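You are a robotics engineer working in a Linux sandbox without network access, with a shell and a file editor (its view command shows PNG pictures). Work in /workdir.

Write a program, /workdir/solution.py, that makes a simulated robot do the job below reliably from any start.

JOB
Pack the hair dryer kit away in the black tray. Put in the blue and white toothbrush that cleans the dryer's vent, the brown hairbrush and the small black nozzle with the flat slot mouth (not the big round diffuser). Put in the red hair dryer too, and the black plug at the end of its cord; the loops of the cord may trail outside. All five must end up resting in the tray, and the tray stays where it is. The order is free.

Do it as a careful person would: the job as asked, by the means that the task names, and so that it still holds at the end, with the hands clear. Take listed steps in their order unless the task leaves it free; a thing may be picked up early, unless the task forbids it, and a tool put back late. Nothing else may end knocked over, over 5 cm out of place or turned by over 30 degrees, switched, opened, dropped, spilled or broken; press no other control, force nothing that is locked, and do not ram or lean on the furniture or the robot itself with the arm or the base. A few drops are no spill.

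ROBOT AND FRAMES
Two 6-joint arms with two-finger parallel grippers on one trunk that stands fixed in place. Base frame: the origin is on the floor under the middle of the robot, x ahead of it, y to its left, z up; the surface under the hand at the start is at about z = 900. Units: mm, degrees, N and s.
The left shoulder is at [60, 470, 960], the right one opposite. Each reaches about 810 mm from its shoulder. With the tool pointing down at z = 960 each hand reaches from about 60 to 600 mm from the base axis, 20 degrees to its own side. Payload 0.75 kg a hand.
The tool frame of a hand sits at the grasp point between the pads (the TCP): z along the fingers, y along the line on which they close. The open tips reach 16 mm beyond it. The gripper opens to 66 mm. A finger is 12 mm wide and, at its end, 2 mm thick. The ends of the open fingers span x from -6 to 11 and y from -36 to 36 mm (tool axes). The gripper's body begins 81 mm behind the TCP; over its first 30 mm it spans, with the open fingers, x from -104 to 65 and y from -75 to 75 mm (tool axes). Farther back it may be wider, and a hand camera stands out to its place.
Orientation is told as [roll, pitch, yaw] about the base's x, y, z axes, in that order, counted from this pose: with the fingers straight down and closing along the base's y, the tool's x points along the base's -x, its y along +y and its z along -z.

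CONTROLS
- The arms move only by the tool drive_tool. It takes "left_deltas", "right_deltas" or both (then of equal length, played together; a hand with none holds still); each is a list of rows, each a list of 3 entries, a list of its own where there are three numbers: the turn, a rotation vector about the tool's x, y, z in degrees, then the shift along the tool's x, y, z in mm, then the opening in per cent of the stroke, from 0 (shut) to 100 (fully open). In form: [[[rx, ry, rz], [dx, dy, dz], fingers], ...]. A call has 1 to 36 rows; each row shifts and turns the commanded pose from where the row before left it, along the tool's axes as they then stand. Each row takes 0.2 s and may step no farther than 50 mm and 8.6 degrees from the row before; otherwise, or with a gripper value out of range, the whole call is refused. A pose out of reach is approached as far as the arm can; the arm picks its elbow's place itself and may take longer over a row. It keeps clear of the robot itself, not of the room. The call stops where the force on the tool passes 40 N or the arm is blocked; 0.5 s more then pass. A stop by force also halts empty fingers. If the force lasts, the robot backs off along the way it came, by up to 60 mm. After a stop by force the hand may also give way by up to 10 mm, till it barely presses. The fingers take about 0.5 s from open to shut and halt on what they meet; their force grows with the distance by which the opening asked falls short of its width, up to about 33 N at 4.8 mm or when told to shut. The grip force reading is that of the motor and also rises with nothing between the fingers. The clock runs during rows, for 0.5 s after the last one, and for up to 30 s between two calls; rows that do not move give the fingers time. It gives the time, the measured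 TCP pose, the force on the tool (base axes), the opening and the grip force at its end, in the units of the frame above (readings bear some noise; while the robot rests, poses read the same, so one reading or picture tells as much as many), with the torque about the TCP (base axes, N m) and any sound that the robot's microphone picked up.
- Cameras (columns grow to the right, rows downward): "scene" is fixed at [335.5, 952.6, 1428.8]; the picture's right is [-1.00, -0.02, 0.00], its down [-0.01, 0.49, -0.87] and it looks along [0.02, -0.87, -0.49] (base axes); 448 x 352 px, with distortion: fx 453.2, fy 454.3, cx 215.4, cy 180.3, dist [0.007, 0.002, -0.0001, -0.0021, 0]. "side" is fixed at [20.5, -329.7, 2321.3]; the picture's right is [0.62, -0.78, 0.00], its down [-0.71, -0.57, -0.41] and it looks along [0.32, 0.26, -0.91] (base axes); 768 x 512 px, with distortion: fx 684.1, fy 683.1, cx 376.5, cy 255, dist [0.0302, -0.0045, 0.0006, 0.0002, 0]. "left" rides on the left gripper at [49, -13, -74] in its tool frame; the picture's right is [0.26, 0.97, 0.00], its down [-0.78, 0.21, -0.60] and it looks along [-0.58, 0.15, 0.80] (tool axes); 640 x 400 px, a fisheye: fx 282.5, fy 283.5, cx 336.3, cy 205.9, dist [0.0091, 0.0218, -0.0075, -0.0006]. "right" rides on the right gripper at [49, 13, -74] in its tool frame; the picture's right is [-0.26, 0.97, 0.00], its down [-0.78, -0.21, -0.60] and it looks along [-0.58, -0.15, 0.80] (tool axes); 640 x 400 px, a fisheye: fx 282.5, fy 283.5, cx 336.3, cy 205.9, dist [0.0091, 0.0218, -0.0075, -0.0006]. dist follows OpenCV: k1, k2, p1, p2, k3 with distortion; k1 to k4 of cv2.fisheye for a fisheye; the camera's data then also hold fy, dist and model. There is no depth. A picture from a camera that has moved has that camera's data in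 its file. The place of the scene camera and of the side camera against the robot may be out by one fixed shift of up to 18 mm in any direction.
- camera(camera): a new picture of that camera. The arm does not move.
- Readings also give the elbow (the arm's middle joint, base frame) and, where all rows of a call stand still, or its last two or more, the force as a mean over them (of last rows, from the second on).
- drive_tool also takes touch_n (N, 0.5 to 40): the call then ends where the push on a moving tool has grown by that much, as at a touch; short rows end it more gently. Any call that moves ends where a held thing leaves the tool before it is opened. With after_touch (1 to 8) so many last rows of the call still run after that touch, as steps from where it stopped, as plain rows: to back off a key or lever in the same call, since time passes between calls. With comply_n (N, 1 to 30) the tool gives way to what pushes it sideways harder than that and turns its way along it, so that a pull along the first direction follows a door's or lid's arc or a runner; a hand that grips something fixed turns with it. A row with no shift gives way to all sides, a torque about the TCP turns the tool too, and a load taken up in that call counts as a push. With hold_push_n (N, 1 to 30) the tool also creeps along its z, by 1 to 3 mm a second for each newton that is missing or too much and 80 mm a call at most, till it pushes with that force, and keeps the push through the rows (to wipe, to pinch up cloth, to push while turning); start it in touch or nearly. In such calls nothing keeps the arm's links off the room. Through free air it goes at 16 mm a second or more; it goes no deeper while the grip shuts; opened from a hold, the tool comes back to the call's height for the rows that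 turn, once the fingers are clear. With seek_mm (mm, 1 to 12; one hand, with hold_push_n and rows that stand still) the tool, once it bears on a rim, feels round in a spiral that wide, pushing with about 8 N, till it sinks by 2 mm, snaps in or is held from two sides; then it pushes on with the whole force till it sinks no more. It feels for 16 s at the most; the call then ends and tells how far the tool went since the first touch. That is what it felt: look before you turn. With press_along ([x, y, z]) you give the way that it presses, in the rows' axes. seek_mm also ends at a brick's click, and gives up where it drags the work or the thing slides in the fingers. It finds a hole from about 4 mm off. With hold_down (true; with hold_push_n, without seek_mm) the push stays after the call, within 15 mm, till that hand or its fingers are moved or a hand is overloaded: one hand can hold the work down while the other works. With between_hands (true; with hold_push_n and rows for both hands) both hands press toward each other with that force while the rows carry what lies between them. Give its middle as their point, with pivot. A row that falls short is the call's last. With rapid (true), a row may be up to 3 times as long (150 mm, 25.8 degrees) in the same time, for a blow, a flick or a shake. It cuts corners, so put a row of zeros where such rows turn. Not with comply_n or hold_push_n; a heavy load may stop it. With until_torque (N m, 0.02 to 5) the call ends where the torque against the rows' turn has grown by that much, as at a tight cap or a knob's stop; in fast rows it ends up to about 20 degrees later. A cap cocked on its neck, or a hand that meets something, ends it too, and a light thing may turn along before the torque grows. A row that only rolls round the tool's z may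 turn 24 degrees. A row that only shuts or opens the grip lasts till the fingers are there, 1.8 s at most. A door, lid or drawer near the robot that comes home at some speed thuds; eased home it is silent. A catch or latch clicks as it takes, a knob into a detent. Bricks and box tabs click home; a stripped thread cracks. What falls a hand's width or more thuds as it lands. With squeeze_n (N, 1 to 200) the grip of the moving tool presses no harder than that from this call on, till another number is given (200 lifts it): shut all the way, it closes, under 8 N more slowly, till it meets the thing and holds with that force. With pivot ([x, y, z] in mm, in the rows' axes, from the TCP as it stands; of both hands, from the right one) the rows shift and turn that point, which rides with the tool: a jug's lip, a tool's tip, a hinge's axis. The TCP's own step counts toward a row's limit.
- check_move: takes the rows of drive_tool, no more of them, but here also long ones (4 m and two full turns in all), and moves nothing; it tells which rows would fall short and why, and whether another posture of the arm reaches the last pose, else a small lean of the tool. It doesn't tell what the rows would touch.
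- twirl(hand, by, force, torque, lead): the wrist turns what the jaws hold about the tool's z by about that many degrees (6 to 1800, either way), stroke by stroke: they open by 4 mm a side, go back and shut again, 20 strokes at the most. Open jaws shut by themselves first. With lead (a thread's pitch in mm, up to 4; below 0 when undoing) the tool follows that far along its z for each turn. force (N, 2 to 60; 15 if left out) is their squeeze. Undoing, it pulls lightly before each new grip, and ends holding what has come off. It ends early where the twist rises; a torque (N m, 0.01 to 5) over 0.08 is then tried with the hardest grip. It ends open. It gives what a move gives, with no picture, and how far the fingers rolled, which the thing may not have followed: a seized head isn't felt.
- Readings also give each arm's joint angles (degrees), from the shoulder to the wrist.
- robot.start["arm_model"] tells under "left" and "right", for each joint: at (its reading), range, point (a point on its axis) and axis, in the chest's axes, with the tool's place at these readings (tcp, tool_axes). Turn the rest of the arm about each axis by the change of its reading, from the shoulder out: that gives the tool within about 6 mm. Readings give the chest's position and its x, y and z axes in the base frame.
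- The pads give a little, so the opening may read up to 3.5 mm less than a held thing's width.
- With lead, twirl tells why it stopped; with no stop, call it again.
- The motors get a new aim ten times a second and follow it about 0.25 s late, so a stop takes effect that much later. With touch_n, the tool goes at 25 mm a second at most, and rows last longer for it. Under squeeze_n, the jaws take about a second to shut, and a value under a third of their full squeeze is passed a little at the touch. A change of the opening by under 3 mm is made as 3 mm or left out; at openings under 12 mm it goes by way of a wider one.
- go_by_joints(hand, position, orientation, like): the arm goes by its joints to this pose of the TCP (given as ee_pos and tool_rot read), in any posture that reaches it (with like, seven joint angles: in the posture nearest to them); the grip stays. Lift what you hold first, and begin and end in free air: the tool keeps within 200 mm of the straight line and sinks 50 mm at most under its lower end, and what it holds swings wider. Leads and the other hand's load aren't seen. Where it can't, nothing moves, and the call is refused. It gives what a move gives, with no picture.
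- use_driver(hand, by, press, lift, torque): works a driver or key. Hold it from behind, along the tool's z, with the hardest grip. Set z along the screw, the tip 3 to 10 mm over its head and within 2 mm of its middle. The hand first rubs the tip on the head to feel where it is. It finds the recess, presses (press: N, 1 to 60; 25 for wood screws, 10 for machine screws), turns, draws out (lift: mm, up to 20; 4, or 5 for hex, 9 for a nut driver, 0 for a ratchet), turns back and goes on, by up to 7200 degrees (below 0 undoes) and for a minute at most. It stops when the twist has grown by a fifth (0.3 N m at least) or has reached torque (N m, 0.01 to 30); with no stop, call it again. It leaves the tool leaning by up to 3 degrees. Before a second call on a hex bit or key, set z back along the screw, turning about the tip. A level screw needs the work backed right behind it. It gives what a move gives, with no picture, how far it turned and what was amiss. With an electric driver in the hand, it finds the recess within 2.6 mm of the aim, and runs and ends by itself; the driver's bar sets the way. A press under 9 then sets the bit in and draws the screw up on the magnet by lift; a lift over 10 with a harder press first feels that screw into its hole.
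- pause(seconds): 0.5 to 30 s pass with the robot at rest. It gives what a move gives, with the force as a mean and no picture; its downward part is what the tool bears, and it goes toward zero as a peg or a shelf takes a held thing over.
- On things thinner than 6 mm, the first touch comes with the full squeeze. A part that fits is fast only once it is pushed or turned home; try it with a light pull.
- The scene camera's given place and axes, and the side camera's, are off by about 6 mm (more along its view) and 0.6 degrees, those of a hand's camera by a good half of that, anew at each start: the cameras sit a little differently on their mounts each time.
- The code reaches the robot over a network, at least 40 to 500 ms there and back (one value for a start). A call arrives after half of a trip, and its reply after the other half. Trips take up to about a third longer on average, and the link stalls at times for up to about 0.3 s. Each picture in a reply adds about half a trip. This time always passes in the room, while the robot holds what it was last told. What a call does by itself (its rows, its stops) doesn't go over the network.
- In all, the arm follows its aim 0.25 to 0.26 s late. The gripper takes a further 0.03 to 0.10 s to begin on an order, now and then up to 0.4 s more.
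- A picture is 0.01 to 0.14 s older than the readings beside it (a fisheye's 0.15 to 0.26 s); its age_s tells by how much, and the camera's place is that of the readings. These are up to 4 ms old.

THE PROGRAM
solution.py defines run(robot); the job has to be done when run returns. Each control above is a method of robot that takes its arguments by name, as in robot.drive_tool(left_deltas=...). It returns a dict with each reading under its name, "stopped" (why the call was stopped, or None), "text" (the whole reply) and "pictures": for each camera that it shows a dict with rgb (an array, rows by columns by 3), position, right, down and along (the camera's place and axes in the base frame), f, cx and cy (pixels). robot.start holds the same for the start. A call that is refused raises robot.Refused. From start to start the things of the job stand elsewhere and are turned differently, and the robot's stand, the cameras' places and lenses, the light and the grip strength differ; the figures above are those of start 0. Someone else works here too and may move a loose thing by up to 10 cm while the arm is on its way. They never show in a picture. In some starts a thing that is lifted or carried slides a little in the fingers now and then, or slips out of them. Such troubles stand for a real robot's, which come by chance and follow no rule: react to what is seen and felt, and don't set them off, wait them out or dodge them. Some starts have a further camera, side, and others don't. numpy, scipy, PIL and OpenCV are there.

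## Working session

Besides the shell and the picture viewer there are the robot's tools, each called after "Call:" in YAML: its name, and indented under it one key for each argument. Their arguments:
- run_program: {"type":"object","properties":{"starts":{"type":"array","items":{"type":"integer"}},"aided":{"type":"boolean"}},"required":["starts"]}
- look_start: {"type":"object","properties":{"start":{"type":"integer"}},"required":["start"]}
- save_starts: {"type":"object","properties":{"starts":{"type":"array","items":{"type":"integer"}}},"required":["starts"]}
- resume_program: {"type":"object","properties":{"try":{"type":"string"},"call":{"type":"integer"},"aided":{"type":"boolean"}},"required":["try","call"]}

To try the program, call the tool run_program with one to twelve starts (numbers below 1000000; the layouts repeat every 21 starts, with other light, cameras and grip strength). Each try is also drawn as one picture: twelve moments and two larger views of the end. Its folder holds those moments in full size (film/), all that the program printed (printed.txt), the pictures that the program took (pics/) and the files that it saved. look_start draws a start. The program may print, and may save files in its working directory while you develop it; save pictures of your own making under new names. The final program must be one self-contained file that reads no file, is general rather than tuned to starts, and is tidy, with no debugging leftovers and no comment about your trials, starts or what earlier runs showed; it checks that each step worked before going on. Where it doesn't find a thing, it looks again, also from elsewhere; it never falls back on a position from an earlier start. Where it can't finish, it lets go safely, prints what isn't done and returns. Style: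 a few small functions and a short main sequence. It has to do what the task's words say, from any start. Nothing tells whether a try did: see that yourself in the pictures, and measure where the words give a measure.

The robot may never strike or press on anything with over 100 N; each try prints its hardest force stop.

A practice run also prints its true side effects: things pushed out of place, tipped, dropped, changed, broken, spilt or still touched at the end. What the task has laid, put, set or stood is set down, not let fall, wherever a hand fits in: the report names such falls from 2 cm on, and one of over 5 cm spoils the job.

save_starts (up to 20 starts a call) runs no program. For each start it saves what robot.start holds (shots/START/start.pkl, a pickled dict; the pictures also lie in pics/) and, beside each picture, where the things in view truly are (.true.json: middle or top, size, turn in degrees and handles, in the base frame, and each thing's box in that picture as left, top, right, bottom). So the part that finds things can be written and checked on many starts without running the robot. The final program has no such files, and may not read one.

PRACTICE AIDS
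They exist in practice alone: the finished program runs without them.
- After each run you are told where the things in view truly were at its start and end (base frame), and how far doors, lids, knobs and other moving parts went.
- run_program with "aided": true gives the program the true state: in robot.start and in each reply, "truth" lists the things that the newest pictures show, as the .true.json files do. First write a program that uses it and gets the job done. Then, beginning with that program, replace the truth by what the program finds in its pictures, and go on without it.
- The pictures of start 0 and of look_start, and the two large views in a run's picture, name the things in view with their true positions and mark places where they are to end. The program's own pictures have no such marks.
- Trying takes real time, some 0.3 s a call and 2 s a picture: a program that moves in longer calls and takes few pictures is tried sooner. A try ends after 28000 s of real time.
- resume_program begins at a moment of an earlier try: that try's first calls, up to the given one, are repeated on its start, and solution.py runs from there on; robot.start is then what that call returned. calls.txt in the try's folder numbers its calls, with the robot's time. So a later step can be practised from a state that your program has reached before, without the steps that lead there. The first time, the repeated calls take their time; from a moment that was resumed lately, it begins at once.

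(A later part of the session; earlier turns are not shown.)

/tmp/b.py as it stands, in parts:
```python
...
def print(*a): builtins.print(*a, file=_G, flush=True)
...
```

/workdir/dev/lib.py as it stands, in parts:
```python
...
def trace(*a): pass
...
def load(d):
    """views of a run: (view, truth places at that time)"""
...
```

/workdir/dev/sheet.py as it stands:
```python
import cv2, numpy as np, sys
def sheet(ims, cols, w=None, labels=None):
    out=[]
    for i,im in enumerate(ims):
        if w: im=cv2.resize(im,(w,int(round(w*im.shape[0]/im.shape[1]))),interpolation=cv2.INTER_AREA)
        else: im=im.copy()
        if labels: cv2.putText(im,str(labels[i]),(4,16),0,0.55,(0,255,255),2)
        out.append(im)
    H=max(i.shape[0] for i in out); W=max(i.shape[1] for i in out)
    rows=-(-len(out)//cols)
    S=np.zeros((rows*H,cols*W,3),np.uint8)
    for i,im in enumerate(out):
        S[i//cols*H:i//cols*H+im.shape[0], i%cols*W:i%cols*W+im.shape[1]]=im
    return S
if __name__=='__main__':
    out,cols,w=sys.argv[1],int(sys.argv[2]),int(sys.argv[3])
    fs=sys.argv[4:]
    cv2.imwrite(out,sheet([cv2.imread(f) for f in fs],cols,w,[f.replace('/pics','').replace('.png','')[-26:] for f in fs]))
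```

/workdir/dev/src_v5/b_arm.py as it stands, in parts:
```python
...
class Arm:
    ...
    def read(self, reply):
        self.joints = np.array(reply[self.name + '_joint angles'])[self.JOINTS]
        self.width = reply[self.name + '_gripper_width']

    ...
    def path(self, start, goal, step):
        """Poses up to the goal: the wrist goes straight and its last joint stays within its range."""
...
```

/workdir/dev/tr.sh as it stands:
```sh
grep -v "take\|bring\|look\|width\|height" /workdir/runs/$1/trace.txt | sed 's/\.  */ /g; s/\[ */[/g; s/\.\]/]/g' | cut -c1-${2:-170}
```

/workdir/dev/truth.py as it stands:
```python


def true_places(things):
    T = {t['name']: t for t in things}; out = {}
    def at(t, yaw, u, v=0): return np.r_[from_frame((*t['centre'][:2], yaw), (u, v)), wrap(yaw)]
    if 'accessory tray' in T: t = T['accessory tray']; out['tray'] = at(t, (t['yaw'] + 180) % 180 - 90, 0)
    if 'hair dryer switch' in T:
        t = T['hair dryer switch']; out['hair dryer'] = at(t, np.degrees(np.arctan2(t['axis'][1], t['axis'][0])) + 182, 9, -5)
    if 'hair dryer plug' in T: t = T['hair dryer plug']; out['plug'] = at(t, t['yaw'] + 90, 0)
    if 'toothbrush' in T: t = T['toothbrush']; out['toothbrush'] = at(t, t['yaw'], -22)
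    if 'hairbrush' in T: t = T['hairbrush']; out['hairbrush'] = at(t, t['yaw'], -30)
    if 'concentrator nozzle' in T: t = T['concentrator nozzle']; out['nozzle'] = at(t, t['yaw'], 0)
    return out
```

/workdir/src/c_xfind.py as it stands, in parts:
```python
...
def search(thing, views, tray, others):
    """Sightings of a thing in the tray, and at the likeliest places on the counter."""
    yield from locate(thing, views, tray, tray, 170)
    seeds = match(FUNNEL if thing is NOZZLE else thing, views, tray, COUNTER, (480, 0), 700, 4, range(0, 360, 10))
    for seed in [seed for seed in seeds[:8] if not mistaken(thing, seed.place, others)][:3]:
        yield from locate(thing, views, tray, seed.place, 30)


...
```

```bash
cd /workdir/runs; for s in 132 145; do echo == $s; ls -la 015_start$s; tail -5 015_start$s/printed.txt; tail -12 015_start$s/trace.txt | cut -c1-220; tail -3 015_start$s/calls.txt | cut -c1-200; done; free -m; nproc
```

```text
== 132
total 1120
drwxr-xr-x  4 agent agent    4096 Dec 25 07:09 .
drwxr-xr-x 57 agent agent    4096 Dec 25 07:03 ..
-rw-r--r--  1 agent agent    1143 Jan  1  1970 calls.txt
drwxr-xr-x  2 agent agent    4096 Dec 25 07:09 film
-rw-r--r--  1 agent agent 1065498 Jan  1  1970 film.png
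drwxr-xr-x  2 agent agent    4096 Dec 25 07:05 pics
-rw-r--r--  1 agent agent       0 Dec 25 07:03 printed.txt
-rw-r--r--  1 agent agent   50857 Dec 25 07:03 solution.py
-rw-r--r--  1 agent agent     837 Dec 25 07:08 trace.txt
survey [519.6 129.7  -0.2] 2458 TRUE [520. 130.   0.] [ 1.1  0.1  0.4 -3.  -0.   3.4 -0.1 -0.2 -0.1] [ 52.4 -12.7 -71.9] [-1.  -0.3  0.2  1.7  1.8 -1.7 -0.3 -0.3  0.4] [ 43.6  12.2 -69.5]
   note hair dryer [ 676. -314.  -60.] TRUE [ 670. -311.  -59.] | 0.57 [ 676. -314.  -60.] 0.41 [ 698. -444.  126.] 0.40 [ 683. -324.  -64.]
   note hairbrush [458. 467. 152.] TRUE [458. 468. 150.] | 0.75 [458. 467. 152.] 0.75 [458. 467. 152.] 0.33 [485. 452. -40.]
   note toothbrush [562. 346. -16.] TRUE [564. 346. -16.] | 0.84 [562. 346. -16.] 0.84 [561. 346. -16.] 0.64 [546. 350. 164.]
   note nozzle [370. 344.   4.] TRUE [372. 344.   4.] | 0.92 [370. 344.   4.] 0.92 [370. 344.   4.] 0.36 [376. 343.  40.]
   note plug [ 426.  -40. -178.] TRUE [ 426.  -40. -178.] | 0.89 [ 426.  -40. -178.] 0.89 [ 427.  -40. -178.] 0.89 [ 427.  -40. -178.]
61 125.8 s drive_tool
62 127.2 s pause
63 127.5 s camera
== 145
total 1124
drwxr-xr-x  4 agent agent    4096 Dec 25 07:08 .
drwxr-xr-x 57 agent agent    4096 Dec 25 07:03 ..
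-rw-r--r--  1 agent agent    2016 Jan  1  1970 calls.txt
drwxr-xr-x  2 agent agent    4096 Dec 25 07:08 film
-rw-r--r--  1 agent agent 1073111 Jan  1  1970 film.png
drwxr-xr-x  2 agent agent    4096 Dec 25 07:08 pics
-rw-r--r--  1 agent agent       0 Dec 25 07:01 printed.txt
-rw-r--r--  1 agent agent   50857 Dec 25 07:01 solution.py
-rw-r--r--  1 agent agent    2778 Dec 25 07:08 trace.txt
   bring [347.6 -42.3 939.2] [ 0.4  1.8  0.6 -0.  -0.1 -0.1] 23.2
   bring [347.6 -42.3 929.2] [-0.4  0.5 -1.2 -0.  -0.1  0. ] 23.2
   bring [347.6 -42.3 923.2] [ 0.2 -0.2  1.2 -0.  -0.1 -0.1] 23.2
   bring [347.6 -42.3 919.2] [ 0.1 -0.6 -0.6  0.1  0.1  0.1] 23.2
   look 22 call 91 right [ 348.7  -42.8 1019.8  149.3   -0.     0.9]
   look 23 call 94 right [ 285.1  -22.4 1114.8   10.3   20.4    0. ]
   look 24 call 97 right [ 368.4  -63.5 1091.1   74.7   12.1    0.4]
   look 25 call 100 right [ 379.4  -65.9 1077.   130.1    0.1   -9.9]
   look 26 call 103 right [ 426.2 -103.4 1090.2   30.    24.9    0. ]
   tray [470.5  29.   -0.7] 957 TRUE [472.  33.   0.]
   look 27 call 106 right [ 337.7  -60.7 1025.    56.1   10.2   -0.1]
   note plug [343. -84. 172.] TRUE [343. -82. 171.] | 0.87 [343. -84. 172.] 0.38 [295. -69. -28.] 0.19 [ 464. -107.  -10.]
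104 207.1 s drive_tool
105 208.2 s pause
106 208.2 s camera
               total        used        free      shared  buff/cache   available
Mem:            3984         355        3521          13         333        3628
Swap:              0           0           0
2
```

```bash
cd /workdir/dev; for s in 131 143; do echo == $s; bash tr.sh 015_start$s 200 | grep -v "note \(hair\|plug\)" | cut -c1-190; done
```

```text
== 131
survey [526.2  81.2   0 ] 2595 TRUE [520 80 0] [1.2  0.4  0.1 -3.5 -1.5 -2.2 -0.2 -0.1 -0 ] [51.4 -11.7 -72.6] [0.5 -0.1  0.6 -1.8 -1.7 -1.5 -0.1 -0.3  0.1] [53.7  15.3 -76.6]
   note toothbrush [580 279 20] TRUE [577 278 19] | 0.93 [580 279 20] 0.92 [578 278 20] 0.65 [528 -58 -170]
   note nozzle [398 264 6] TRUE [393 263 -174] | 0.84 [398 264 6] 0.84 [398 264 6] 0.79 [398 264 10]
PLAN plug right 13.8 grasp [0 18.6 180 25 4 ] goal [406.2   1.2 170 ] [-120 -80 170]
   tray [526.1  80.9  -0.1] 974 TRUE [520 80 0]
survey [526.2  80 -0.1] 2691 TRUE [520 80 0] [1.3  0.4  0 -3.4 -1.6 -2.2 -0.2 -0.1 -0 ] [51.4 -11.7 -72.4] [0.5 -0.1  0.6 -1.8 -1.7 -1.5 -0.1 -0.2  0.1] [53.9  15.4 -77 ]
PLAN hair dryer right 25.6 grasp [0 33.5  0 40 24 ] goal [496 10 59.9] [-30 -70 59.9]
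   tray [526.4  79.8  -0.1] 774 TRUE [520 80 0]
PLAN hairbrush left 1.2 grasp [0 19.7  0 10 0 ] goal [516.6 159.8 349.9] [-10 80 349.9]
   tray [525.8  80.4   0 ] 836 TRUE [520 80 0]
PLAN hair dryer left 26.2 grasp [0 32.8   0 -10 -28 ] goal [495.8  40.4  60 ] [-30 -40 60]
   tray [524.2  80.1   0.1] 928 TRUE [520 80 0]
PLAN toothbrush left 7.7 grasp [0 16.7  0 10 0 ] goal [384.2 110 260.1] [-140 30 260.1]
   note toothbrush [580 277 20] TRUE [577 278 19] | 0.97 [580 277 20] 0.97 [580 277 20] 0.68 [564 272 -162]
   note toothbrush [578 277 20] TRUE [577 278 19] | 1.06 [578 277 20] 1.06 [578 277 20] 0.71 [564 272 -162]
   tray [525.8  80.2  -0 ] 897 TRUE [520 80 0]
   note toothbrush [383 108 -102] TRUE [378 105 -101] | 1.10 [383 108 -102] 1.09 [383 108 -102] 0.71 [387 124 78]
PLAN nozzle left 5.8 grasp [0 19.7 180 10 0 ] goal [425.8  50.2 150 ] [-100 -30 150]
   note nozzle [404 264 4] TRUE [393 263 -174] | 0.84 [404 264 4] 0.83 [404 264 4] 0.83 [404 264 4]
   note nozzle 0 TRUE [479 302 -174] | 0.25 [364 256 90] 0.19 [494 205 -30] 0.07 [506 200 -16]
TROUBLE the nozzle is not where it was
survey [525.7  80.1  -0.1] 2578 TRUE [520 80 0] [1.3  0.4  0 -3.5 -1.5 -2.1 -0.1 -0.1 -0 ] [51.4 -11.6 -72.4] [0.5 -0.2  0.6 -1.8 -1.6 -1.5 -0.2 -0.2  0.1] [53.7  15.1 -76.6]
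   note nozzle [484 302 8] TRUE [479 302 -174] | 0.88 [484 302 8] 0.88 [484 302 8] 0.86 [484 302 10]
PLAN nozzle left 1.8 grasp [0 19.7 180 10 0 ] goal [425.6  40.2 119.9] [-100 -40 119.9]
   note nozzle [490 302 6] TRUE [479 302 -174] | 0.78 [490 302 6] 0.78 [490 302 6] 0.78 [490 302 6]
   note nozzle [490 303 6] TRUE [479 302 -174] | 0.89 [490 303 6] 0.89 [490 303 6] 0.89 [490 303 6]
   tray [525.1  80.2   0 ] 963 TRUE [520 80 0]
   note toothbrush [382 106 -102] TRUE [378 105 -101] | 1.15 [382 106 -102] 1.15 [383 108 -102] 0.68 [386 124 78]
   note nozzle [434 37 -242] TRUE [431 35 -60] | 0.58 [434 37 -242] 0.58 [434 37 -242] 0.56 [432 39 -242]
== 143
survey [524.1  86.4   0.4] 2521 TRUE [520 80 0] [0.8  0.5  0.3 -3.9 -0.2  2.8 -0.2 -0.1 -0.1] [48.5 -14.7 -70 ] [0.2  0.2  0.2  0.8 -2.1 -2.4  0.1 -0.3  0.1] [46.9  11.1 -68.2]
   note toothbrush [647 306 -156] TRUE [638 294 -155] | 0.82 [647 306 -156] 0.82 [648 306 -156] 0.60 [658 312 26]
   note nozzle [412 308 -8] TRUE [410 303 -7] | 0.87 [412 308 -8] 0.87 [412 308 -8] 0.36 [417 309 30]
PLAN plug right 15.0 grasp [0 17.1 180 25 0 ] goal [424.6   5.8 190.4] [-100 -80 190.4]
   tray [524 86.6   0.4] 938 TRUE [520 80 0]
PLAN hair dryer right 32.6 grasp [0 31.8  0 40 20 ] goal [514.5   6.5  60.4] [-10 -80 60.4]
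   tray [524.2  86.2   0.2] 768 TRUE [520 80 0]
PLAN hair dryer left 21.6 grasp [0 33 0 -15 -28] goal [554.3  66.3  80.2] [30 -20 80.2]
   tray [523 86.9   0.5] 758 TRUE [520 80 0]
PLAN hairbrush left 15.0 grasp [0 20.8   0 -15 -4 ] goal [473.1  66.5 110.5] [-50 -20 110.5]
   tray [523.1  86.8   0.5] 845 TRUE [520 80 0]
PLAN toothbrush left 15.7 grasp [-25 21.1 180 30 -8 ] goal [602.2 187.5 180.5] [80 100 180.5]
   note toothbrush [643 305 -154] TRUE [638 294 -155] | 0.76 [643 305 -154] 0.76 [643 305 -154] 0.70 [656 311 26]
   note toothbrush [644 304 -154] TRUE [638 294 -155] | 0.77 [644 304 -154] 0.77 [644 304 -154] 0.70 [656 310 26]
TROUBLE the toothbrush is not in the fingers
   tray [523.6  86.9   0.4] 697 TRUE [520 80 0]
   note toothbrush [644 306 -154] TRUE [637 296 -154] | 0.75 [644 306 -154] 0.75 [644 306 -154] 0.69 [657 312 26]
PLAN toothbrush left 15.7 grasp [-25 21.1 180 30 -8 ] goal [602.9 187.4 180.4] [80 100 180.4]
   note toothbrush [644 306 -154] TRUE [637 296 -154] | 0.76 [643 306 -154] 0.76 [644 306 -154] 0.68 [656 312 26]
   note toothbrush [643 306 -154] TRUE [637 296 -154] | 0.78 [643 306 -154] 0.77 [643 305 -154] 0.69 [654 311 26]
TROUBLE the toothbrush is not in the fingers
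   tray [523.2  86.9   0.5] 701 TRUE [520 80 0]
   note toothbrush [644 305 -154] TRUE [638 295 -154] | 0.74 [644 305 -154] 0.74 [644 305 -154] 0.69 [653 310 26]
PLAN toothbrush left 17.8 grasp [0 19.6 180 25 -4 ] goal [602.4 187.6 180.5] [80 100 180.5]
   note toothbrush [645 306 -154] TRUE [638 295 -154] | 0.78 [645 306 -154] 0.78 [645 306 -154] 0.69 [657 311 26]
   note toothbrush [646 305 -154] TRUE [638 295 -154] | 0.84 [646 305 -154] 0.84 [646 305 -154] 0.72 [656 310 26]
TROUBLE the toothbrush is not in the fingers
   tray [523.3  87 0.4] 703 TRUE [520 80 0]
   note toothbrush [648 302 -154] TRUE [641 291 -155] | 0.81 [648 302 -154] 0.81 [647 302 -154] 0.68 [658 307 26]
PLAN toothbrush left 18.3 grasp [0 22.3 180 30 -12 ] goal [602.5 187.6 180.4] [80 100 180.4]
   note toothbrush [647 302 -156] TRUE [641 291 -155] | 0.79 [647 302 -156] 0.79 [647 302 -156] 0.70 [657 307 26]
   note toothbrush [647 302 -156] TRUE [641 291 -155] | 0.79 [647 302 -156] 0.79 [647 302 -156] 0.70 [657 306 26]
TROUBLE the toothbrush is not in the fingers
   tray [523.7  87 0.4] 686 TRUE [520 80 0]
   note toothbrush [652 298 -156] TRUE [643 286 -157] | 0.87 [652 298 -156] 0.87 [652 298 -156] 0.69 [663 302 24]
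PLAN toothbrush left 19.3 grasp [0 19.8 180 30 -4 ] goal [603.1 187.5 180.4] [80 100 180.4]
   note toothbrush [652 296 -156] TRUE [643 286 -157] | 0.79 [652 296 -156] 0.79 [652 296 -156] 0.69 [662 301 24]
   note toothbrush [650 295 -156] TRUE [643 286 -157] | 0.78 [650 295 -156] 0.78 [650 295 -156] 0.71 [661 300 24]
   tray [523.2  86.7   0.3] 832 TRUE [520 80 0]
   note toothbrush [605 189 -180] TRUE [594 181 179] | 0.99 [605 189 -180] 0.98 [604 189 179] 0.64 [583 189 0]
PLAN nozzle left 0.8 grasp [0 18.9  0 5 0 ] goal [403.3  66 0.3] [-120 -20 0.3]
   note nozzle [410 310 -8] TRUE [410 303 -7] | 0.85 [410 310 -8] 0.85 [410 310 -8] 0.85 [410 310 -8]
   note nozzle [408 310 -8] TRUE [410 303 -7] | 0.85 [408 310 -8] 0.84 [409 310 -6] 0.84 [409 310 -6]
   tray [523.6  86.8   0.4] 848 TRUE [520 80 0]
   note toothbrush [605 189 -180] TRUE [594 181 179] | 0.91 [605 189 -180] 0.91 [605 189 -180] 0.65 [583 189 0]
   note nozzle [403 68 -0] TRUE [403 62 1] | 0.60 [403 68 -0] 0.60 [403 68 -0] 0.60 [403 68 0]
```

```bash
cd /workdir/dev; grep -A9 "PLAN toothbrush" ../runs/015_start143/trace.txt | grep -v note | cut -c1-150; grep "width" ../runs/015_start143/trace.txt; for s in 133 142; do echo == $s; grep -B12 -A1 "TROUBLE the left" ../runs/015_start$s/trace.txt | cut -c1-150;  done
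```

```text
PLAN toothbrush left 15.7 grasp [-25.   21.1 180.   30.   -8. ] goal [602.2 187.5 180.5] [ 80.  100.  180.5]
   look 52 call 250 left [ 609.6  306.7 1020.7   24.2   30.1   -7.1]
   look 53 call 253 left [634.1 306.6 977.4  25.9  30.   -8.4]
   take 32 [-0.3 -0.9 -0.  -0.   0.1 -0.1]
   take 18 [-1.1  1.6 -0.2  0.1 -0.   0.2]
   take 7 [ 1.   0.6 -1.   0.  -0.1  0.3]
   take 0 [ 2.1 -1.5  5.2 -0.3  0.5 -0.9]
   width 0.0
--
PLAN toothbrush left 15.7 grasp [-25.   21.1 180.   30.   -8. ] goal [602.9 187.4 180.4] [ 80.  100.  180.4]
   look 60 call 284 left [ 608.2  305.2 1023.4   25.9   30.    -7.4]
   look 61 call 287 left [633.9 309.  976.7  26.1  30.4  -8. ]
   take 32 [-1.4 -0.   0.4 -0.2 -0.2 -0.1]
   take 18 [ 1.1  0.4  0.7  0.4 -0.  -0. ]
   take 7 [ 0.1  0.1 -0.6 -0.1 -0.2  0.4]
   take 0 [ 2.  -1.1  4.9 -0.1  0.7 -0.9]
   width 0.0
--
PLAN toothbrush left 17.8 grasp [  0.   19.6 180.   25.   -4. ] goal [602.4 187.6 180.5] [ 80.  100.  180.5]
   look 68 call 318 left [ 601.4  293.  1022.2   26.5   25.1   -3.1]
   look 69 call 321 left [615.9 293.9 975.6  25.9  24.8  -4. ]
   take 32 [ 1.2  1.4  1.5 -0.1 -0.1 -0. ]
   take 18 [-1.1 -0.  -1.3  0.1  0.1 -0.1]
   take 7 [ 0.8 -0.5  1.4  0.2  0.  -0.3]
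   take 0 [ 1.7  0.3  2.7 -0.3  0.4 -0.4]
   width 0.0
--
PLAN toothbrush left 18.3 grasp [  0.   22.3 180.   30.  -12. ] goal [602.5 187.6 180.4] [ 80.  100.  180.4]
   look 76 call 352 left [ 585.   299.8 1020.7   26.3   30.   -11.2]
   look 77 call 355 left [612.2 298.4 980.3  24.   30.2 -11.9]
   take 32 [-2.1 -0.7 -1.4 -0.  -0.2 -0.1]
   take 18 [ 0.7 -0.4  0.8 -0.1 -0.1 -0.1]
   take 7 [ 0.2  0.8 -1.3  0.3 -0.3  0.2]
   take 0 [ 0.  -0.2  0.1  0.1 -0.1 -0.1]
   width 0.0
--
PLAN toothbrush left 19.3 grasp [  0.   19.8 180.   30.   -4. ] goal [603.1 187.5 180.4] [ 80.  100.  180.4]
   look 84 call 386 left [ 596.4  279.7 1025.2   24.1   30.2   -3.2]
   look 85 call 389 left [622.6 286.9 973.   24.2  29.8  -4.1]
   take 32 [ 2.   0.8  2.3  0.   0.1 -0.4]
   take 18 [-0.6 -0.5 -3.2  0.1  0.1  0.2]
   take 7 [ 0.2 -0.4  1.3 -0.1 -0.   0.2]
   take 0 [ 0.5  0.9  0.7 -0.  -0.2 -0.2]
   width 13.2
   width 23.8
   width 35.9
   width 35.6
   width 24.9
   width 0.0
   width 0.0
   width 0.0
   width 0.0
   width 13.2
   width 46.9
== 133
   look 46 call 213 left [ 516.9  247.9 1020.8    8.1    9.5    0.6]
   note toothbrush [534. 249.   8.] TRUE [536. 243.   8.] | 1.00 [534. 249.   8.] 1.00 [534. 249.   8.] 0.67 [ 520.  248. -172.]
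   look 47 call 216 left [522.1 246.  980.9   7.9  10.1   0.2]
   note toothbrush [534. 249.   8.] TRUE [536. 243.   8.] | 1.02 [534. 249.   8.] 1.02 [534. 249.   8.] 0.69 [ 520.  248. -172.]
   take 32 [ 0.6  1.5 -1.2  0.4 -0.  -0.2]
   take 18 [1.  2.  0.5 0.  0.1 0.2]
   take 7 [ 0.2 -0.2  0.8  0.  -0.  -0.2]
   take 0 [-0.3 -0.7  0.6 -0.  -0.1  0.2]
   width 13.7
   height 37.3 2
   bring [533.3 247.  931.4] [-0.5  0.8 -5.2 -0.4 -0.2  0.1] 13.7
   bring [533.3 247.  953.7] [ 1.  -0.8 -0.2 -0.1 -0.2  0.1] 14.8
TROUBLE the left arm stopped: stopped in row 1 (left hand): the held thing left the tool; the commanded pose is now the measured one
   look 48 call 230 left [ 522.7  243.4 1026.7    7.8    9.3    0.7]
== 142
PLAN hairbrush left 8.9 grasp [  0.   20.3 180.   15.    0. ] goal [400.   -1.6 109.7] [-70.  -30.  109.7]
   look 36 call 158 left [ 506.4  385.5 1022.7  109.8   15.6    0.3]
   note hairbrush [500. 409. -68.] TRUE [500. 410. -68.] | 0.45 [500. 409. -68.] 0.45 [500. 409. -68.] 0.28 [486. 445. 116.]
   look 37 call 161 left [507.3 391.7 981.5 111.9  15.3   0.1]
   note hairbrush [500. 409. -68.] TRUE [500. 410. -68.] | 0.53 [500. 409. -68.] 0.53 [500. 409. -68.] 0.29 [486. 443. 118.]
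   take 32 [-0.1  0.4 -3.4  0.1  0.2  0.6]
   take 18 [ 0.1  0.7 -0.5 -0.1 -0.1 -0.1]
   take 7 [-0.5 -0.6  1.5  0.2 -0.1 -0.3]
   take 0 [ 0.  -0.4  4.2 -0.3 -0.2 -0.3]
   width 23.2
   height 36.0 3
   bring [500.7 408.6 938.1] [ 0.3  0.9 -4.8 -0.   0.2  0.3] 23.2
TROUBLE the left arm stopped: stopped in row 3 (left hand): the held thing left the tool; the commanded pose is now the measured one
   look 38 call 174 left [ 507.4  391.7 1024.7  111.3   14.9    0.2]
```

```bash
cd /workdir/dev; for s in 133 142 139; do echo == $s; bash tr.sh 015_start$s 200 | grep -v "tray\|note \(hair d\|plug\)" | cut -c1-170; done; for s in 126 127 131 133 139 140 141 142 143 144; do echo $s $(grep -c "^survey" ../runs/015_start$s/trace.txt) $(grep height ../runs/015_start$s/trace.txt | awk '{print $2}' | xargs); done
```

```text
== 133
survey [474.4  34.9   0.5] 2628 TRUE [470 30 0] [-1.4  0.1 -0.1  1.5  0.9  1.1 -0.4 -0.3  0 ] [50.9 -15 -78.2] [-1.7 -0.6  0.3  5.2 -1.3 -2.7  0.1  0 -0 ] [51.7   8.8 -75
   note hairbrush [569 398 -154] TRUE [570 391 -156] | 0.68 [569 398 -154] 0.68 [569 398 -154] 0.28 [594 412 34]
   note toothbrush [537 249 8] TRUE [536 243 8] | 0.91 [537 249 8] 0.91 [537 249 8] 0.71 [548 250 -172]
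   note nozzle [292 344 64] TRUE [293 341 -118] | 0.82 [292 344 64] 0.81 [292 342 64] 0.81 [292 342 64]
PLAN plug right 11.0 grasp [0 14.9 180 5 0 ] goal [355.1 -46.2 160.5] [-120 -80 160.5]
PLAN hair dryer right 13.0 grasp [0 23.7  0 35 4 ] goal [484.2   4.4  70.3] [10 -30 70.3]
PLAN hairbrush left 7.0 grasp [0 18 0 0 0] goal [364.1  63.8 290.3] [-110 30 290.3]
   note hairbrush [573 400 -156] TRUE [570 391 -156] | 0.71 [573 400 -156] 0.71 [573 399 -156] 0.30 [598 412 30]
   note hairbrush [614 382 -144] TRUE [612 373 -143] | 0.60 [614 382 -144] 0.30 [631 394 36] 0.04 [565 404 -150]
TROUBLE the hairbrush is not where it was
PLAN hairbrush left 10.7 grasp [0 20.3 180 15 0 ] goal [404.4   4 100.3] [-70 -30 100.3]
   note hairbrush [612 384 -144] TRUE [612 373 -143] | 0.58 [612 384 -144] 0.58 [612 384 -144] 0.32 [634 402 42]
   note hairbrush [612 384 -142] TRUE [612 373 -143] | 0.62 [612 384 -142] 0.62 [612 384 -142] 0.31 [644 408 40]
   note hairbrush [402 3 98] TRUE [397 3 99] | 0.57 [402 3 98] 0.57 [402 3 98] 0.31 [411 -32 -74]
PLAN toothbrush left 3.2 grasp [0 16.7  0 10 0 ] goal [504 125.3 350.6] [30 90 350.6]
   note toothbrush [534 249 8] TRUE [536 243 8] | 1.00 [534 249 8] 1.00 [534 249 8] 0.67 [520 248 -172]
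   note toothbrush [534 249 8] TRUE [536 243 8] | 1.02 [534 249 8] 1.02 [534 249 8] 0.69 [520 248 -172]
TROUBLE the left arm stopped: stopped in row 1 (left hand): the held thing left the tool; the commanded pose is now the measured one
   note hairbrush [402 3 100] TRUE [397 3 99] | 0.59 [402 3 100] 0.58 [402 3 100] 0.31 [407 -19 -68]
   note toothbrush [529 245 10] TRUE [532 239 9] | 0.95 [528 245 10] 0.95 [529 245 10] 0.67 [515 243 -170]
PLAN toothbrush left 2.6 grasp [0 18.1  0 10 -4 ] goal [503.5 125.1   0.6] [30 90 0.6]
   note toothbrush [531 246 10] TRUE [532 239 9] | 0.98 [531 246 10] 0.98 [531 246 10] 0.67 [541 248 -170]
   note toothbrush [530 246 10] TRUE [532 239 9] | 1.02 [530 246 10] 1.02 [530 246 10] 0.69 [515 243 -170]
   note hairbrush [402 3 100] TRUE [397 3 99] | 0.59 [402 3 100] 0.59 [402 3 100] 0.30 [408 -19 -68]
   note toothbrush [503 123 0] TRUE [503 116 -1] | 1.08 [503 123 0] 1.05 [504 124 -1] 0.68 [519 123 178]
PLAN nozzle left 4.1 grasp [0 20.3  0 15 0 ] goal [345.1  -6.3 330.7] [-130 -40 330.7]
   note nozzle [291 344 64] TRUE [293 341 -118] | 0.92 [291 344 64] 0.92 [291 344 64] 0.92 [291 344 64]
   note nozzle [291 343 64] TRUE [293 341 -118] | 0.90 [291 343 64] 0.90 [291 344 64] 0.90 [291 344 64]
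   note hairbrush [402 3 100] TRUE [397 3 99] | 0.54 [402 3 100] 0.54 [402 3 100] 0.26 [411 -31 -74]
   note toothbrush [503 123 0] TRUE [503 116 -1] | 1.06 [503 123 0] 1.06 [503 123 0] 0.76 [519 123 -180]
   note nozzle [346 -4 -32] TRUE [344 -7 149] | 0.65 [346 -4 -32] 0.65 [346 -4 -32] 0.65 [347 -5 -32]
== 142
survey [469.7  28.5  -0.1] 2542 TRUE [470 30 0] [1 0.7 -0.3 -2.1 -0.5 -0.7 -0 -0.4 -0.2] [48.6 -13.6 -73.9] [0.6 -0.1  0.4 -2.4  0.2  1.2 -0 -0.4 -0.1] [44.3  15.1 -66.3]
   note hairbrush [498 411 -70] TRUE [500 410 -68] | 0.66 [498 411 -70] 0.66 [498 411 -70] 0.28 [486 440 114]
   note toothbrush [514 210 172] TRUE [504 212 173] | 0.85 [514 210 172] 0.85 [514 210 172] 0.85 [511 209 174]
   note nozzle [278 234 70] TRUE [279 234 -109] | 0.73 [278 234 70] 0.73 [278 234 70] 0.24 [625 550 12]
PLAN plug right 10.8 grasp [0 14.9 180 5 0 ] goal [349.5 -51.2 149.9] [-120 -80 149.9]
PLAN hair dryer right 13.3 grasp [0 23.7  0 35 -4 ] goal [489.7   8.1  79.8] [20 -20 79.8]
PLAN hairbrush left 8.9 grasp [0 20.3 180 15 0 ] goal [400 -1.6 109.7] [-70 -30 109.7]
   note hairbrush [500 409 -68] TRUE [500 410 -68] | 0.45 [500 409 -68] 0.45 [500 409 -68] 0.28 [486 445 116]
   note hairbrush [500 409 -68] TRUE [500 410 -68] | 0.53 [500 409 -68] 0.53 [500 409 -68] 0.29 [486 443 118]
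TROUBLE the left arm stopped: stopped in row 3 (left hand): the held thing left the tool; the commanded pose is now the measured one
   note hairbrush [499 414 -64] TRUE [498 414 -64] | 0.41 [499 414 -64] 0.41 [499 414 -64] 0.26 [489 436 128]
PLAN hairbrush left 10.9 grasp [0 20.3 180 15 0 ] goal [389.8  -1.2 109.9] [-80 -30 109.9]
   note hairbrush [499 415 -64] TRUE [498 414 -64] | 0.43 [499 415 -64] 0.43 [499 415 -64] 0.25 [491 433 132]
   note hairbrush [499 414 -64] TRUE [498 414 -64] | 0.50 [499 414 -64] 0.50 [499 414 -64] 0.26 [482 451 114]
   note hairbrush [391 -1 108] TRUE [390 2 109] | 0.67 [391 -1 108] 0.66 [390 -1 108] 0.35 [402 -28 -64]
PLAN toothbrush left 11.2 grasp [-50 16.7 180 10 0 ] goal [469.8 118.7  -0.2] [0 90 -0.2]
   note toothbrush [508 211 172] TRUE [504 212 173] | 0.74 [508 211 172] 0.74 [508 211 172] 0.55 [543 206 -6]
   note toothbrush [510 211 172] TRUE [504 212 173] | 0.81 [510 211 172] 0.81 [510 211 172] 0.59 [538 207 -8]
   note hairbrush [391 -1 108] TRUE [390 2 109] | 0.76 [391 -1 108] 0.75 [390 -1 108] 0.32 [403 -29 -64]
   note toothbrush [473 120 2] TRUE [475 121 1] | 1.03 [473 120 2] 1.01 [473 120 2] 0.69 [489 120 -178]
PLAN nozzle left 10.7 grasp [0 21.3 155 -10 -4 ] goal [339.4 -11 299.9] [-130 -40 299.9]
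   note nozzle [280 232 72] TRUE [279 234 -109] | 0.82 [280 232 72] 0.82 [280 232 72] 0.82 [280 234 72]
   note nozzle [280 233 72] TRUE [279 234 -109] | 0.84 [280 233 72] 0.84 [280 234 72] 0.84 [280 234 72]
   note hairbrush [391 -1 108] TRUE [390 2 109] | 0.62 [391 -1 108] 0.62 [391 -1 108] 0.37 [427 -97 126]
   note toothbrush [473 120 2] TRUE [475 121 1] | 1.06 [473 120 2] 1.05 [473 120 2] 0.66 [489 121 -178]
   note nozzle [339 -13 -60] TRUE [342 -9 120] | 0.72 [339 -13 -60] 0.72 [339 -13 -60] 0.72 [339 -13 -60]
== 139
survey [522.5  80.7  -0 ] 2495 TRUE [520 80 0] [0.2 -0.2  0.9 -0.7 -1.5 -1.2 -0.2 -0.2  0.1] [47.5 -14 -70.6] [-0.6  0.2 -0.2  1.7 -0.2 -1.1 -0.1  0.2  0.3] [47.7  13.4 -
   note hairbrush [548 472 -52] TRUE [550 471 -51] | 0.75 [548 472 -52] 0.75 [548 472 -52] 0.33 [527 500 130]
   note toothbrush [572 264 162] TRUE [564 265 162] | 0.87 [572 264 162] 0.82 [574 263 162] 0.82 [574 263 162]
   note nozzle [407 372 -70] TRUE [406 372 -71] | 0.91 [407 372 -70] 0.91 [407 372 -70] 0.91 [407 372 -70]
PLAN plug right 12.5 grasp [0 18.8 180 30 4 ] goal [412.5   0.7 170 ] [-110 -80 170]
survey [523 81.8   0.1] 2623 TRUE [520 80 0] [-0 -0.2  0.9 -0.6 -1.4 -1.3 -0.1 -0.2  0.1] [47.4 -14 -70.7] [-0.5  0.2 -0.2  1.6 -0.3 -1 -0.1  0.3  0.3] [48 13.4 -69.8]
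PLAN hair dryer right 26.0 grasp [0 33.5  0 40 24 ] goal [503 11.8  60.1] [-20 -70 60.1]
PLAN hair dryer left 20.8 grasp [0 32.5   0 -5 -28 ] goal [523.1  41.5  60 ] [-0 -40 60]
PLAN hairbrush left 7.3 grasp [-40 18 0 0 0] goal [522.3 162.1   0.2] [-0 80 0.2]
   note hairbrush [546 479 -52] TRUE [550 471 -51] | 0.88 [546 479 -52] 0.88 [546 480 -52] 0.28 [528 503 124]
   note hairbrush [528 547 -48] TRUE [532 540 -47] | 0.63 [528 547 -48] 0.37 [508 570 132] 0.12 [554 487 -62]
TROUBLE the hairbrush is not where it was
PLAN hairbrush left 8.5 grasp [-40 18.9   0 5 0 ] goal [532.3 162.1   0.2] [10 80 0.2]
   note hairbrush [528 548 -48] TRUE [532 540 -47] | 0.87 [528 548 -48] 0.87 [528 548 -48] 0.29 [508 571 128]
   note hairbrush [527 548 -48] TRUE [532 540 -47] | 0.93 [527 548 -48] 0.93 [526 550 -48] 0.32 [509 571 124]
   note hairbrush [536 163 0] TRUE [540 160 0] | 0.78 [536 163 0] 0.78 [536 163 -0] 0.31 [504 162 -180]
PLAN toothbrush left 2.6 grasp [0 17.3 180 5 -4 ] goal [422.8 111.9 290.1] [-100 30 290.1]
   note toothbrush [576 265 162] TRUE [564 265 162] | 0.81 [576 265 162] 0.81 [576 265 162] 0.67 [586 262 -18]
   note toothbrush [575 265 162] TRUE [564 265 162] | 0.78 [575 265 162] 0.78 [575 265 162] 0.71 [585 262 -18]
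   note hairbrush [536 161 2] TRUE [540 160 0] | 0.69 [536 161 2] 0.69 [536 161 2] 0.31 [509 163 -180]
   note toothbrush [424 109 -70] TRUE [422 104 -70] | 0.98 [424 109 -70] 0.97 [424 109 -70] 0.72 [418 125 112]
PLAN nozzle left 2.6 grasp [0 18.9  0 5 0 ] goal [392.5  51.5 330.1] [-130 -30 330.1]
   note nozzle [406 376 -72] TRUE [406 372 -71] | 0.76 [406 376 -72] 0.76 [406 376 -72] 0.76 [406 376 -72]
   note nozzle [406 376 -72] TRUE [406 372 -71] | 0.85 [406 376 -72] 0.85 [406 376 -72] 0.85 [406 376 -72]
   note hairbrush [536 162 2] TRUE [540 160 0] | 0.74 [536 162 2] 0.74 [536 161 2] 0.33 [506 162 -180]
   note toothbrush [424 109 -70] TRUE [422 104 -70] | 1.06 [424 109 -70] 1.06 [424 109 -70] 0.66 [430 93 110]
   note nozzle [393 52 -30] TRUE [391 50 -28] | 0.66 [393 52 -30] 0.65 [392 53 -28] 0.64 [393 52 -28]
126 1 37.2 36.0 32.0 36.0 39.3 36.0
127 1 37.4 36.0 36.0 38.1 38.0
131 3 36.0 36.0 36.0 32.0 37.1 39.9
133 1 37.4 36.0 36.0 37.3 36.6 36.0
139 2 36.0 36.0 32.0 36.0 39.5 36.0
140 1 38.2 36.0 36.0 37.1 36.0
141 2 37.8 36.0 32.0 36.0 38.0 36.0
142 1 37.8 36.0 36.0 36.0 37.9 36.0
143 1 36.8 36.0 32.0 41.3 36.0 36.0
144 1 36.2 36.0 36.0 32.0 36.0 36.0
```

```bash
cd /workdir/dev; cat > tk.py <<'E'
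"""the takes of a thing: misses, forces, widths"""
from lib import *
import os,re
name=sys.argv[1]
for d in sorted(sum([glob.glob('/workdir/runs/'+g) for g in sys.argv[2:]],[])):
    if not os.path.exists(d+'/log.pkl'): continue
    L=pickle.load(open(d+'/log.pkl','rb')); T=open(d+'/trace.txt').read().split('PLAN ')[1:]
    for t in T:
        if not t.startswith(name) or 'width' not in t: continue
        n='left' if ' left ' in t.splitlines()[0] else 'right'
        call=int(re.findall(r'look \d+ call (\d+)',t.split('take')[0])[-1]); num=lambda s: np.array(s.split(),float)
        g=num(re.search(r'grasp \[(.*?)\]',t)[1]); m=num(re.search(r'take 0 \[(.*?)\]',t)[1]); w=re.search(r'width (\S+)',t)[1]
        F=[np.array(L[call+k][2][n+'_wrist_force']) for k in (3,4,5)]
        print(d[-8:],n[0],g,'miss',m[:3],'w',w,'F7',F[0],'F0',F[1],'shut',F[2],'dz',round(L[call+5][2][n+'_ee_pos'][2]-L[call+4][2][n+'_ee_pos'][2],1))
E
python tk.py toothbrush '01[345]*' | sed 's/  */ /g'
```

```text
_start63 l [ 0. 15.9 0. 5. 0. ] miss [0.9 0.6 0.3] w 13.8 F7 [ 1.9 -2.1 4.5] F0 [ 5.5 -0.7 12.8] shut [ 5.7 -1.9 8.9] dz 0.2
_start66 l [ 0. 15.9 180. 5. 0. ] miss [ 1.1 -0.3 5.7] w 13.6 F7 [11.8 -4.2 5.6] F0 [ 6.7 -3.6 6.5] shut [ 5.1 -2.6 5.6] dz -0.6
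_start67 l [ 0. 15.9 0. 5. 0. ] miss [ 0.6 -0.4 -1. ] w 13.6 F7 [ 4.4 -3.4 6.9] F0 [ 4.8 -3. 7.2] shut [11.2 -6.6 11.2] dz -0.6
_start71 l [ 0. 19.4 0. 10. 8. ] miss [2. 0.8 3.6] w 12.9 F7 [-3.2 0.4 4. ] F0 [ 9.3 -4.5 13.2] shut [ 8.7 -4.6 10.9] dz -2.3
_start72 l [ 20. 19.8 180. 30. -4. ] miss [-0.8 -0.9 -0.7] w 11.2 F7 [-23.2 7.8 -1.5] F0 [-22.3 8.2 -1.7] shut [-22.7 7. 0.7] dz -0.1
_start74 l [ 0. 20.5 0. 20. -8. ] miss [-0.8 -0.6 -0.5] w 13.0 F7 [-19.8 5.6 -1.8] F0 [-18.3 4.6 -0.6] shut [-4.3 1.9 2.7] dz 0.7
start104 l [-25. 15.9 180. 5. 0. ] miss [-1.5 -0.1 -2. ] w 13.8 F7 [-0.1 -0.1 3.2] F0 [-23.1 5.6 -2.2] shut [-0.8 0.2 4.3] dz 0.3
_start86 l [-25. 16.7 0. 10. 0. ] miss [-0.8 -0.4 0.1] w 13.6 F7 [ 3.3 -0.4 6.2] F0 [ 1.4 -2.3 6.4] shut [-1.5 -0.5 5.4] dz -1.1
_start88 l [ 0. 17.3 180. 5. 4. ] miss [-1.2 1.5 3.1] w 13.3 F7 [14.1 -4.2 4.3] F0 [-21.7 7. -3.2] shut [-5.3 2.7 0.2] dz -0.2
_start92 l [-25. 15. 180. 0. 0.] miss [1.1 0.4 0.6] w 12.5 F7 [ 3.6 -1.3 6.2] F0 [ 3.6 -1.1 6.1] shut [ 6.4 -2.1 9. ] dz -0.5
_start92 l [20. 18.1 0. 10. -4. ] miss [-1.1 -0.4 0.5] w 10.1 F7 [ 4.1 -2.5 5.1] F0 [ 2.6 -0.8 5.9] shut [-1.5 1.2 4.8] dz -0.5
_start94 l [ 0. 18.4 180. 30. 0. ] miss [-2.2 -0.1 -1.6] w 14.1 F7 [-5.2 2.9 2.7] F0 [-21.8 7.1 -0.9] shut [-4.8 1. 3.1] dz -0.1
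_start96 l [ 0. 15. 0. 0. 0.] miss [ 0.1 1.4 -0.5] w 13.3 F7 [ 2.7 -1.5 5.4] F0 [-1.4 0.8 4.5] shut [-8.8 1.5 1.5] dz -1.2
start126 l [ 0. 15. 0. 0. 0.] miss [ 0. -0.1 0.2] w 13.6 F7 [2.8 0. 5.5] F0 [ 3.2 -1.7 6. ] shut [ 2.5 -0.3 5.5] dz -0.5
start127 l [ 0. 15. 0. 0. 0.] miss [0. 0.6 1. ] w 13.6 F7 [ 4.8 -2.5 6.4] F0 [-1. 0.8 6.5] shut [-10. 5.6 4.1] dz -0.1
start131 l [ 0. 16.7 0. 10. 0. ] miss [-0.1 -0.2 0.9] w 13.4 F7 [ 4.2 -1.5 6. ] F0 [ 4.7 -3.5 6.2] shut [ 4.7 -2.5 8. ] dz -0.5
start133 l [ 0. 16.7 0. 10. 0. ] miss [-0.3 -0.7 0.6] w 13.7 F7 [ 3. -1.8 6.1] F0 [-11.3 6.6 2.7] shut [-10.7 4.1 4.3] dz 0.0
start133 l [ 0. 18.1 0. 10. -4. ] miss [-0.2 -0.4 -0. ] w 13.3 F7 [ 0.6 -0.1 5.5] F0 [ 0.8 -2.5 9.2] shut [ 3.3 -2.1 9.3] dz -0.8
start139 l [ 0. 17.3 180. 5. -4. ] miss [ 0.2 0.6 -0.3] w 13.9 F7 [ 6.4 -2.6 7.2] F0 [ 6.4 -2.4 7.1] shut [-7.6 3. 3.7] dz -1.5
start140 l [-50. 15. 0. 0. 0.] miss [ 0.1 -0.8 0.9] w 12.9 F7 [ 1.7 -0.8 5.5] F0 [ 2.1 -2.1 6. ] shut [ 2.7 -1. 7.1] dz -1.3
start141 l [ 0. 17.8 0. 20. 0. ] miss [-0.7 -0.7 2. ] w 13.3 F7 [ 1. -0.3 5.6] F0 [-21. 6.9 -1. ] shut [-16.2 6.2 -0.1] dz 0.0
start142 l [-50. 16.7 180. 10. 0. ] miss [-0.1 0.1 0.1] w 13.0 F7 [ 2.6 -2.3 5.5] F0 [ 3.9 -3. 6.5] shut [-9.2 4.8 1.5] dz -1.0
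start143 l [-25. 21.1 180. 30. -8. ] miss [ 2.1 -1.5 5.2] w 0.0 F7 [-21.6 6.3 -0.6] F0 [ 1.8 -1. 4.5] shut [-15.9 4.8 -0.5] dz -1.0
start143 l [-25. 21.1 180. 30. -8. ] miss [ 2. -1.1 4.9] w 0.0 F7 [-19.8 6.7 -1.4] F0 [-1.9 -0.9 4. ] shut [-10.4 2.7 0.8] dz -1.5
start143 l [ 0. 19.6 180. 25. -4. ] miss [1.7 0.3 2.7] w 0.0 F7 [-20.2 6.4 -1.4] F0 [-11.4 3.7 1.6] shut [-9.2 1.8 3.2] dz 1.5
start143 l [ 0. 22.3 180. 30. -12. ] miss [ 0. -0.2 0.1] w 0.0 F7 [-17.4 6.3 0.2] F0 [-17.1 5.2 0. ] shut [-11.8 3.7 1.2] dz 1.4
start143 l [ 0. 19.8 180. 30. -4. ] miss [0.5 0.9 0.7] w 13.2 F7 [-20.5 6.8 -1.3] F0 [-15.3 5. 0.2] shut [-8.4 3.1 1.4] dz 0.0
start144 l [-25. 21.1 180. 30. -8. ] miss [ 0.1 -0.7 -0.2] w 13.5 F7 [-19.9 5.9 0. ] F0 [-17.5 5. 0.9] shut [-10.5 3.9 1.4] dz -0.1
```

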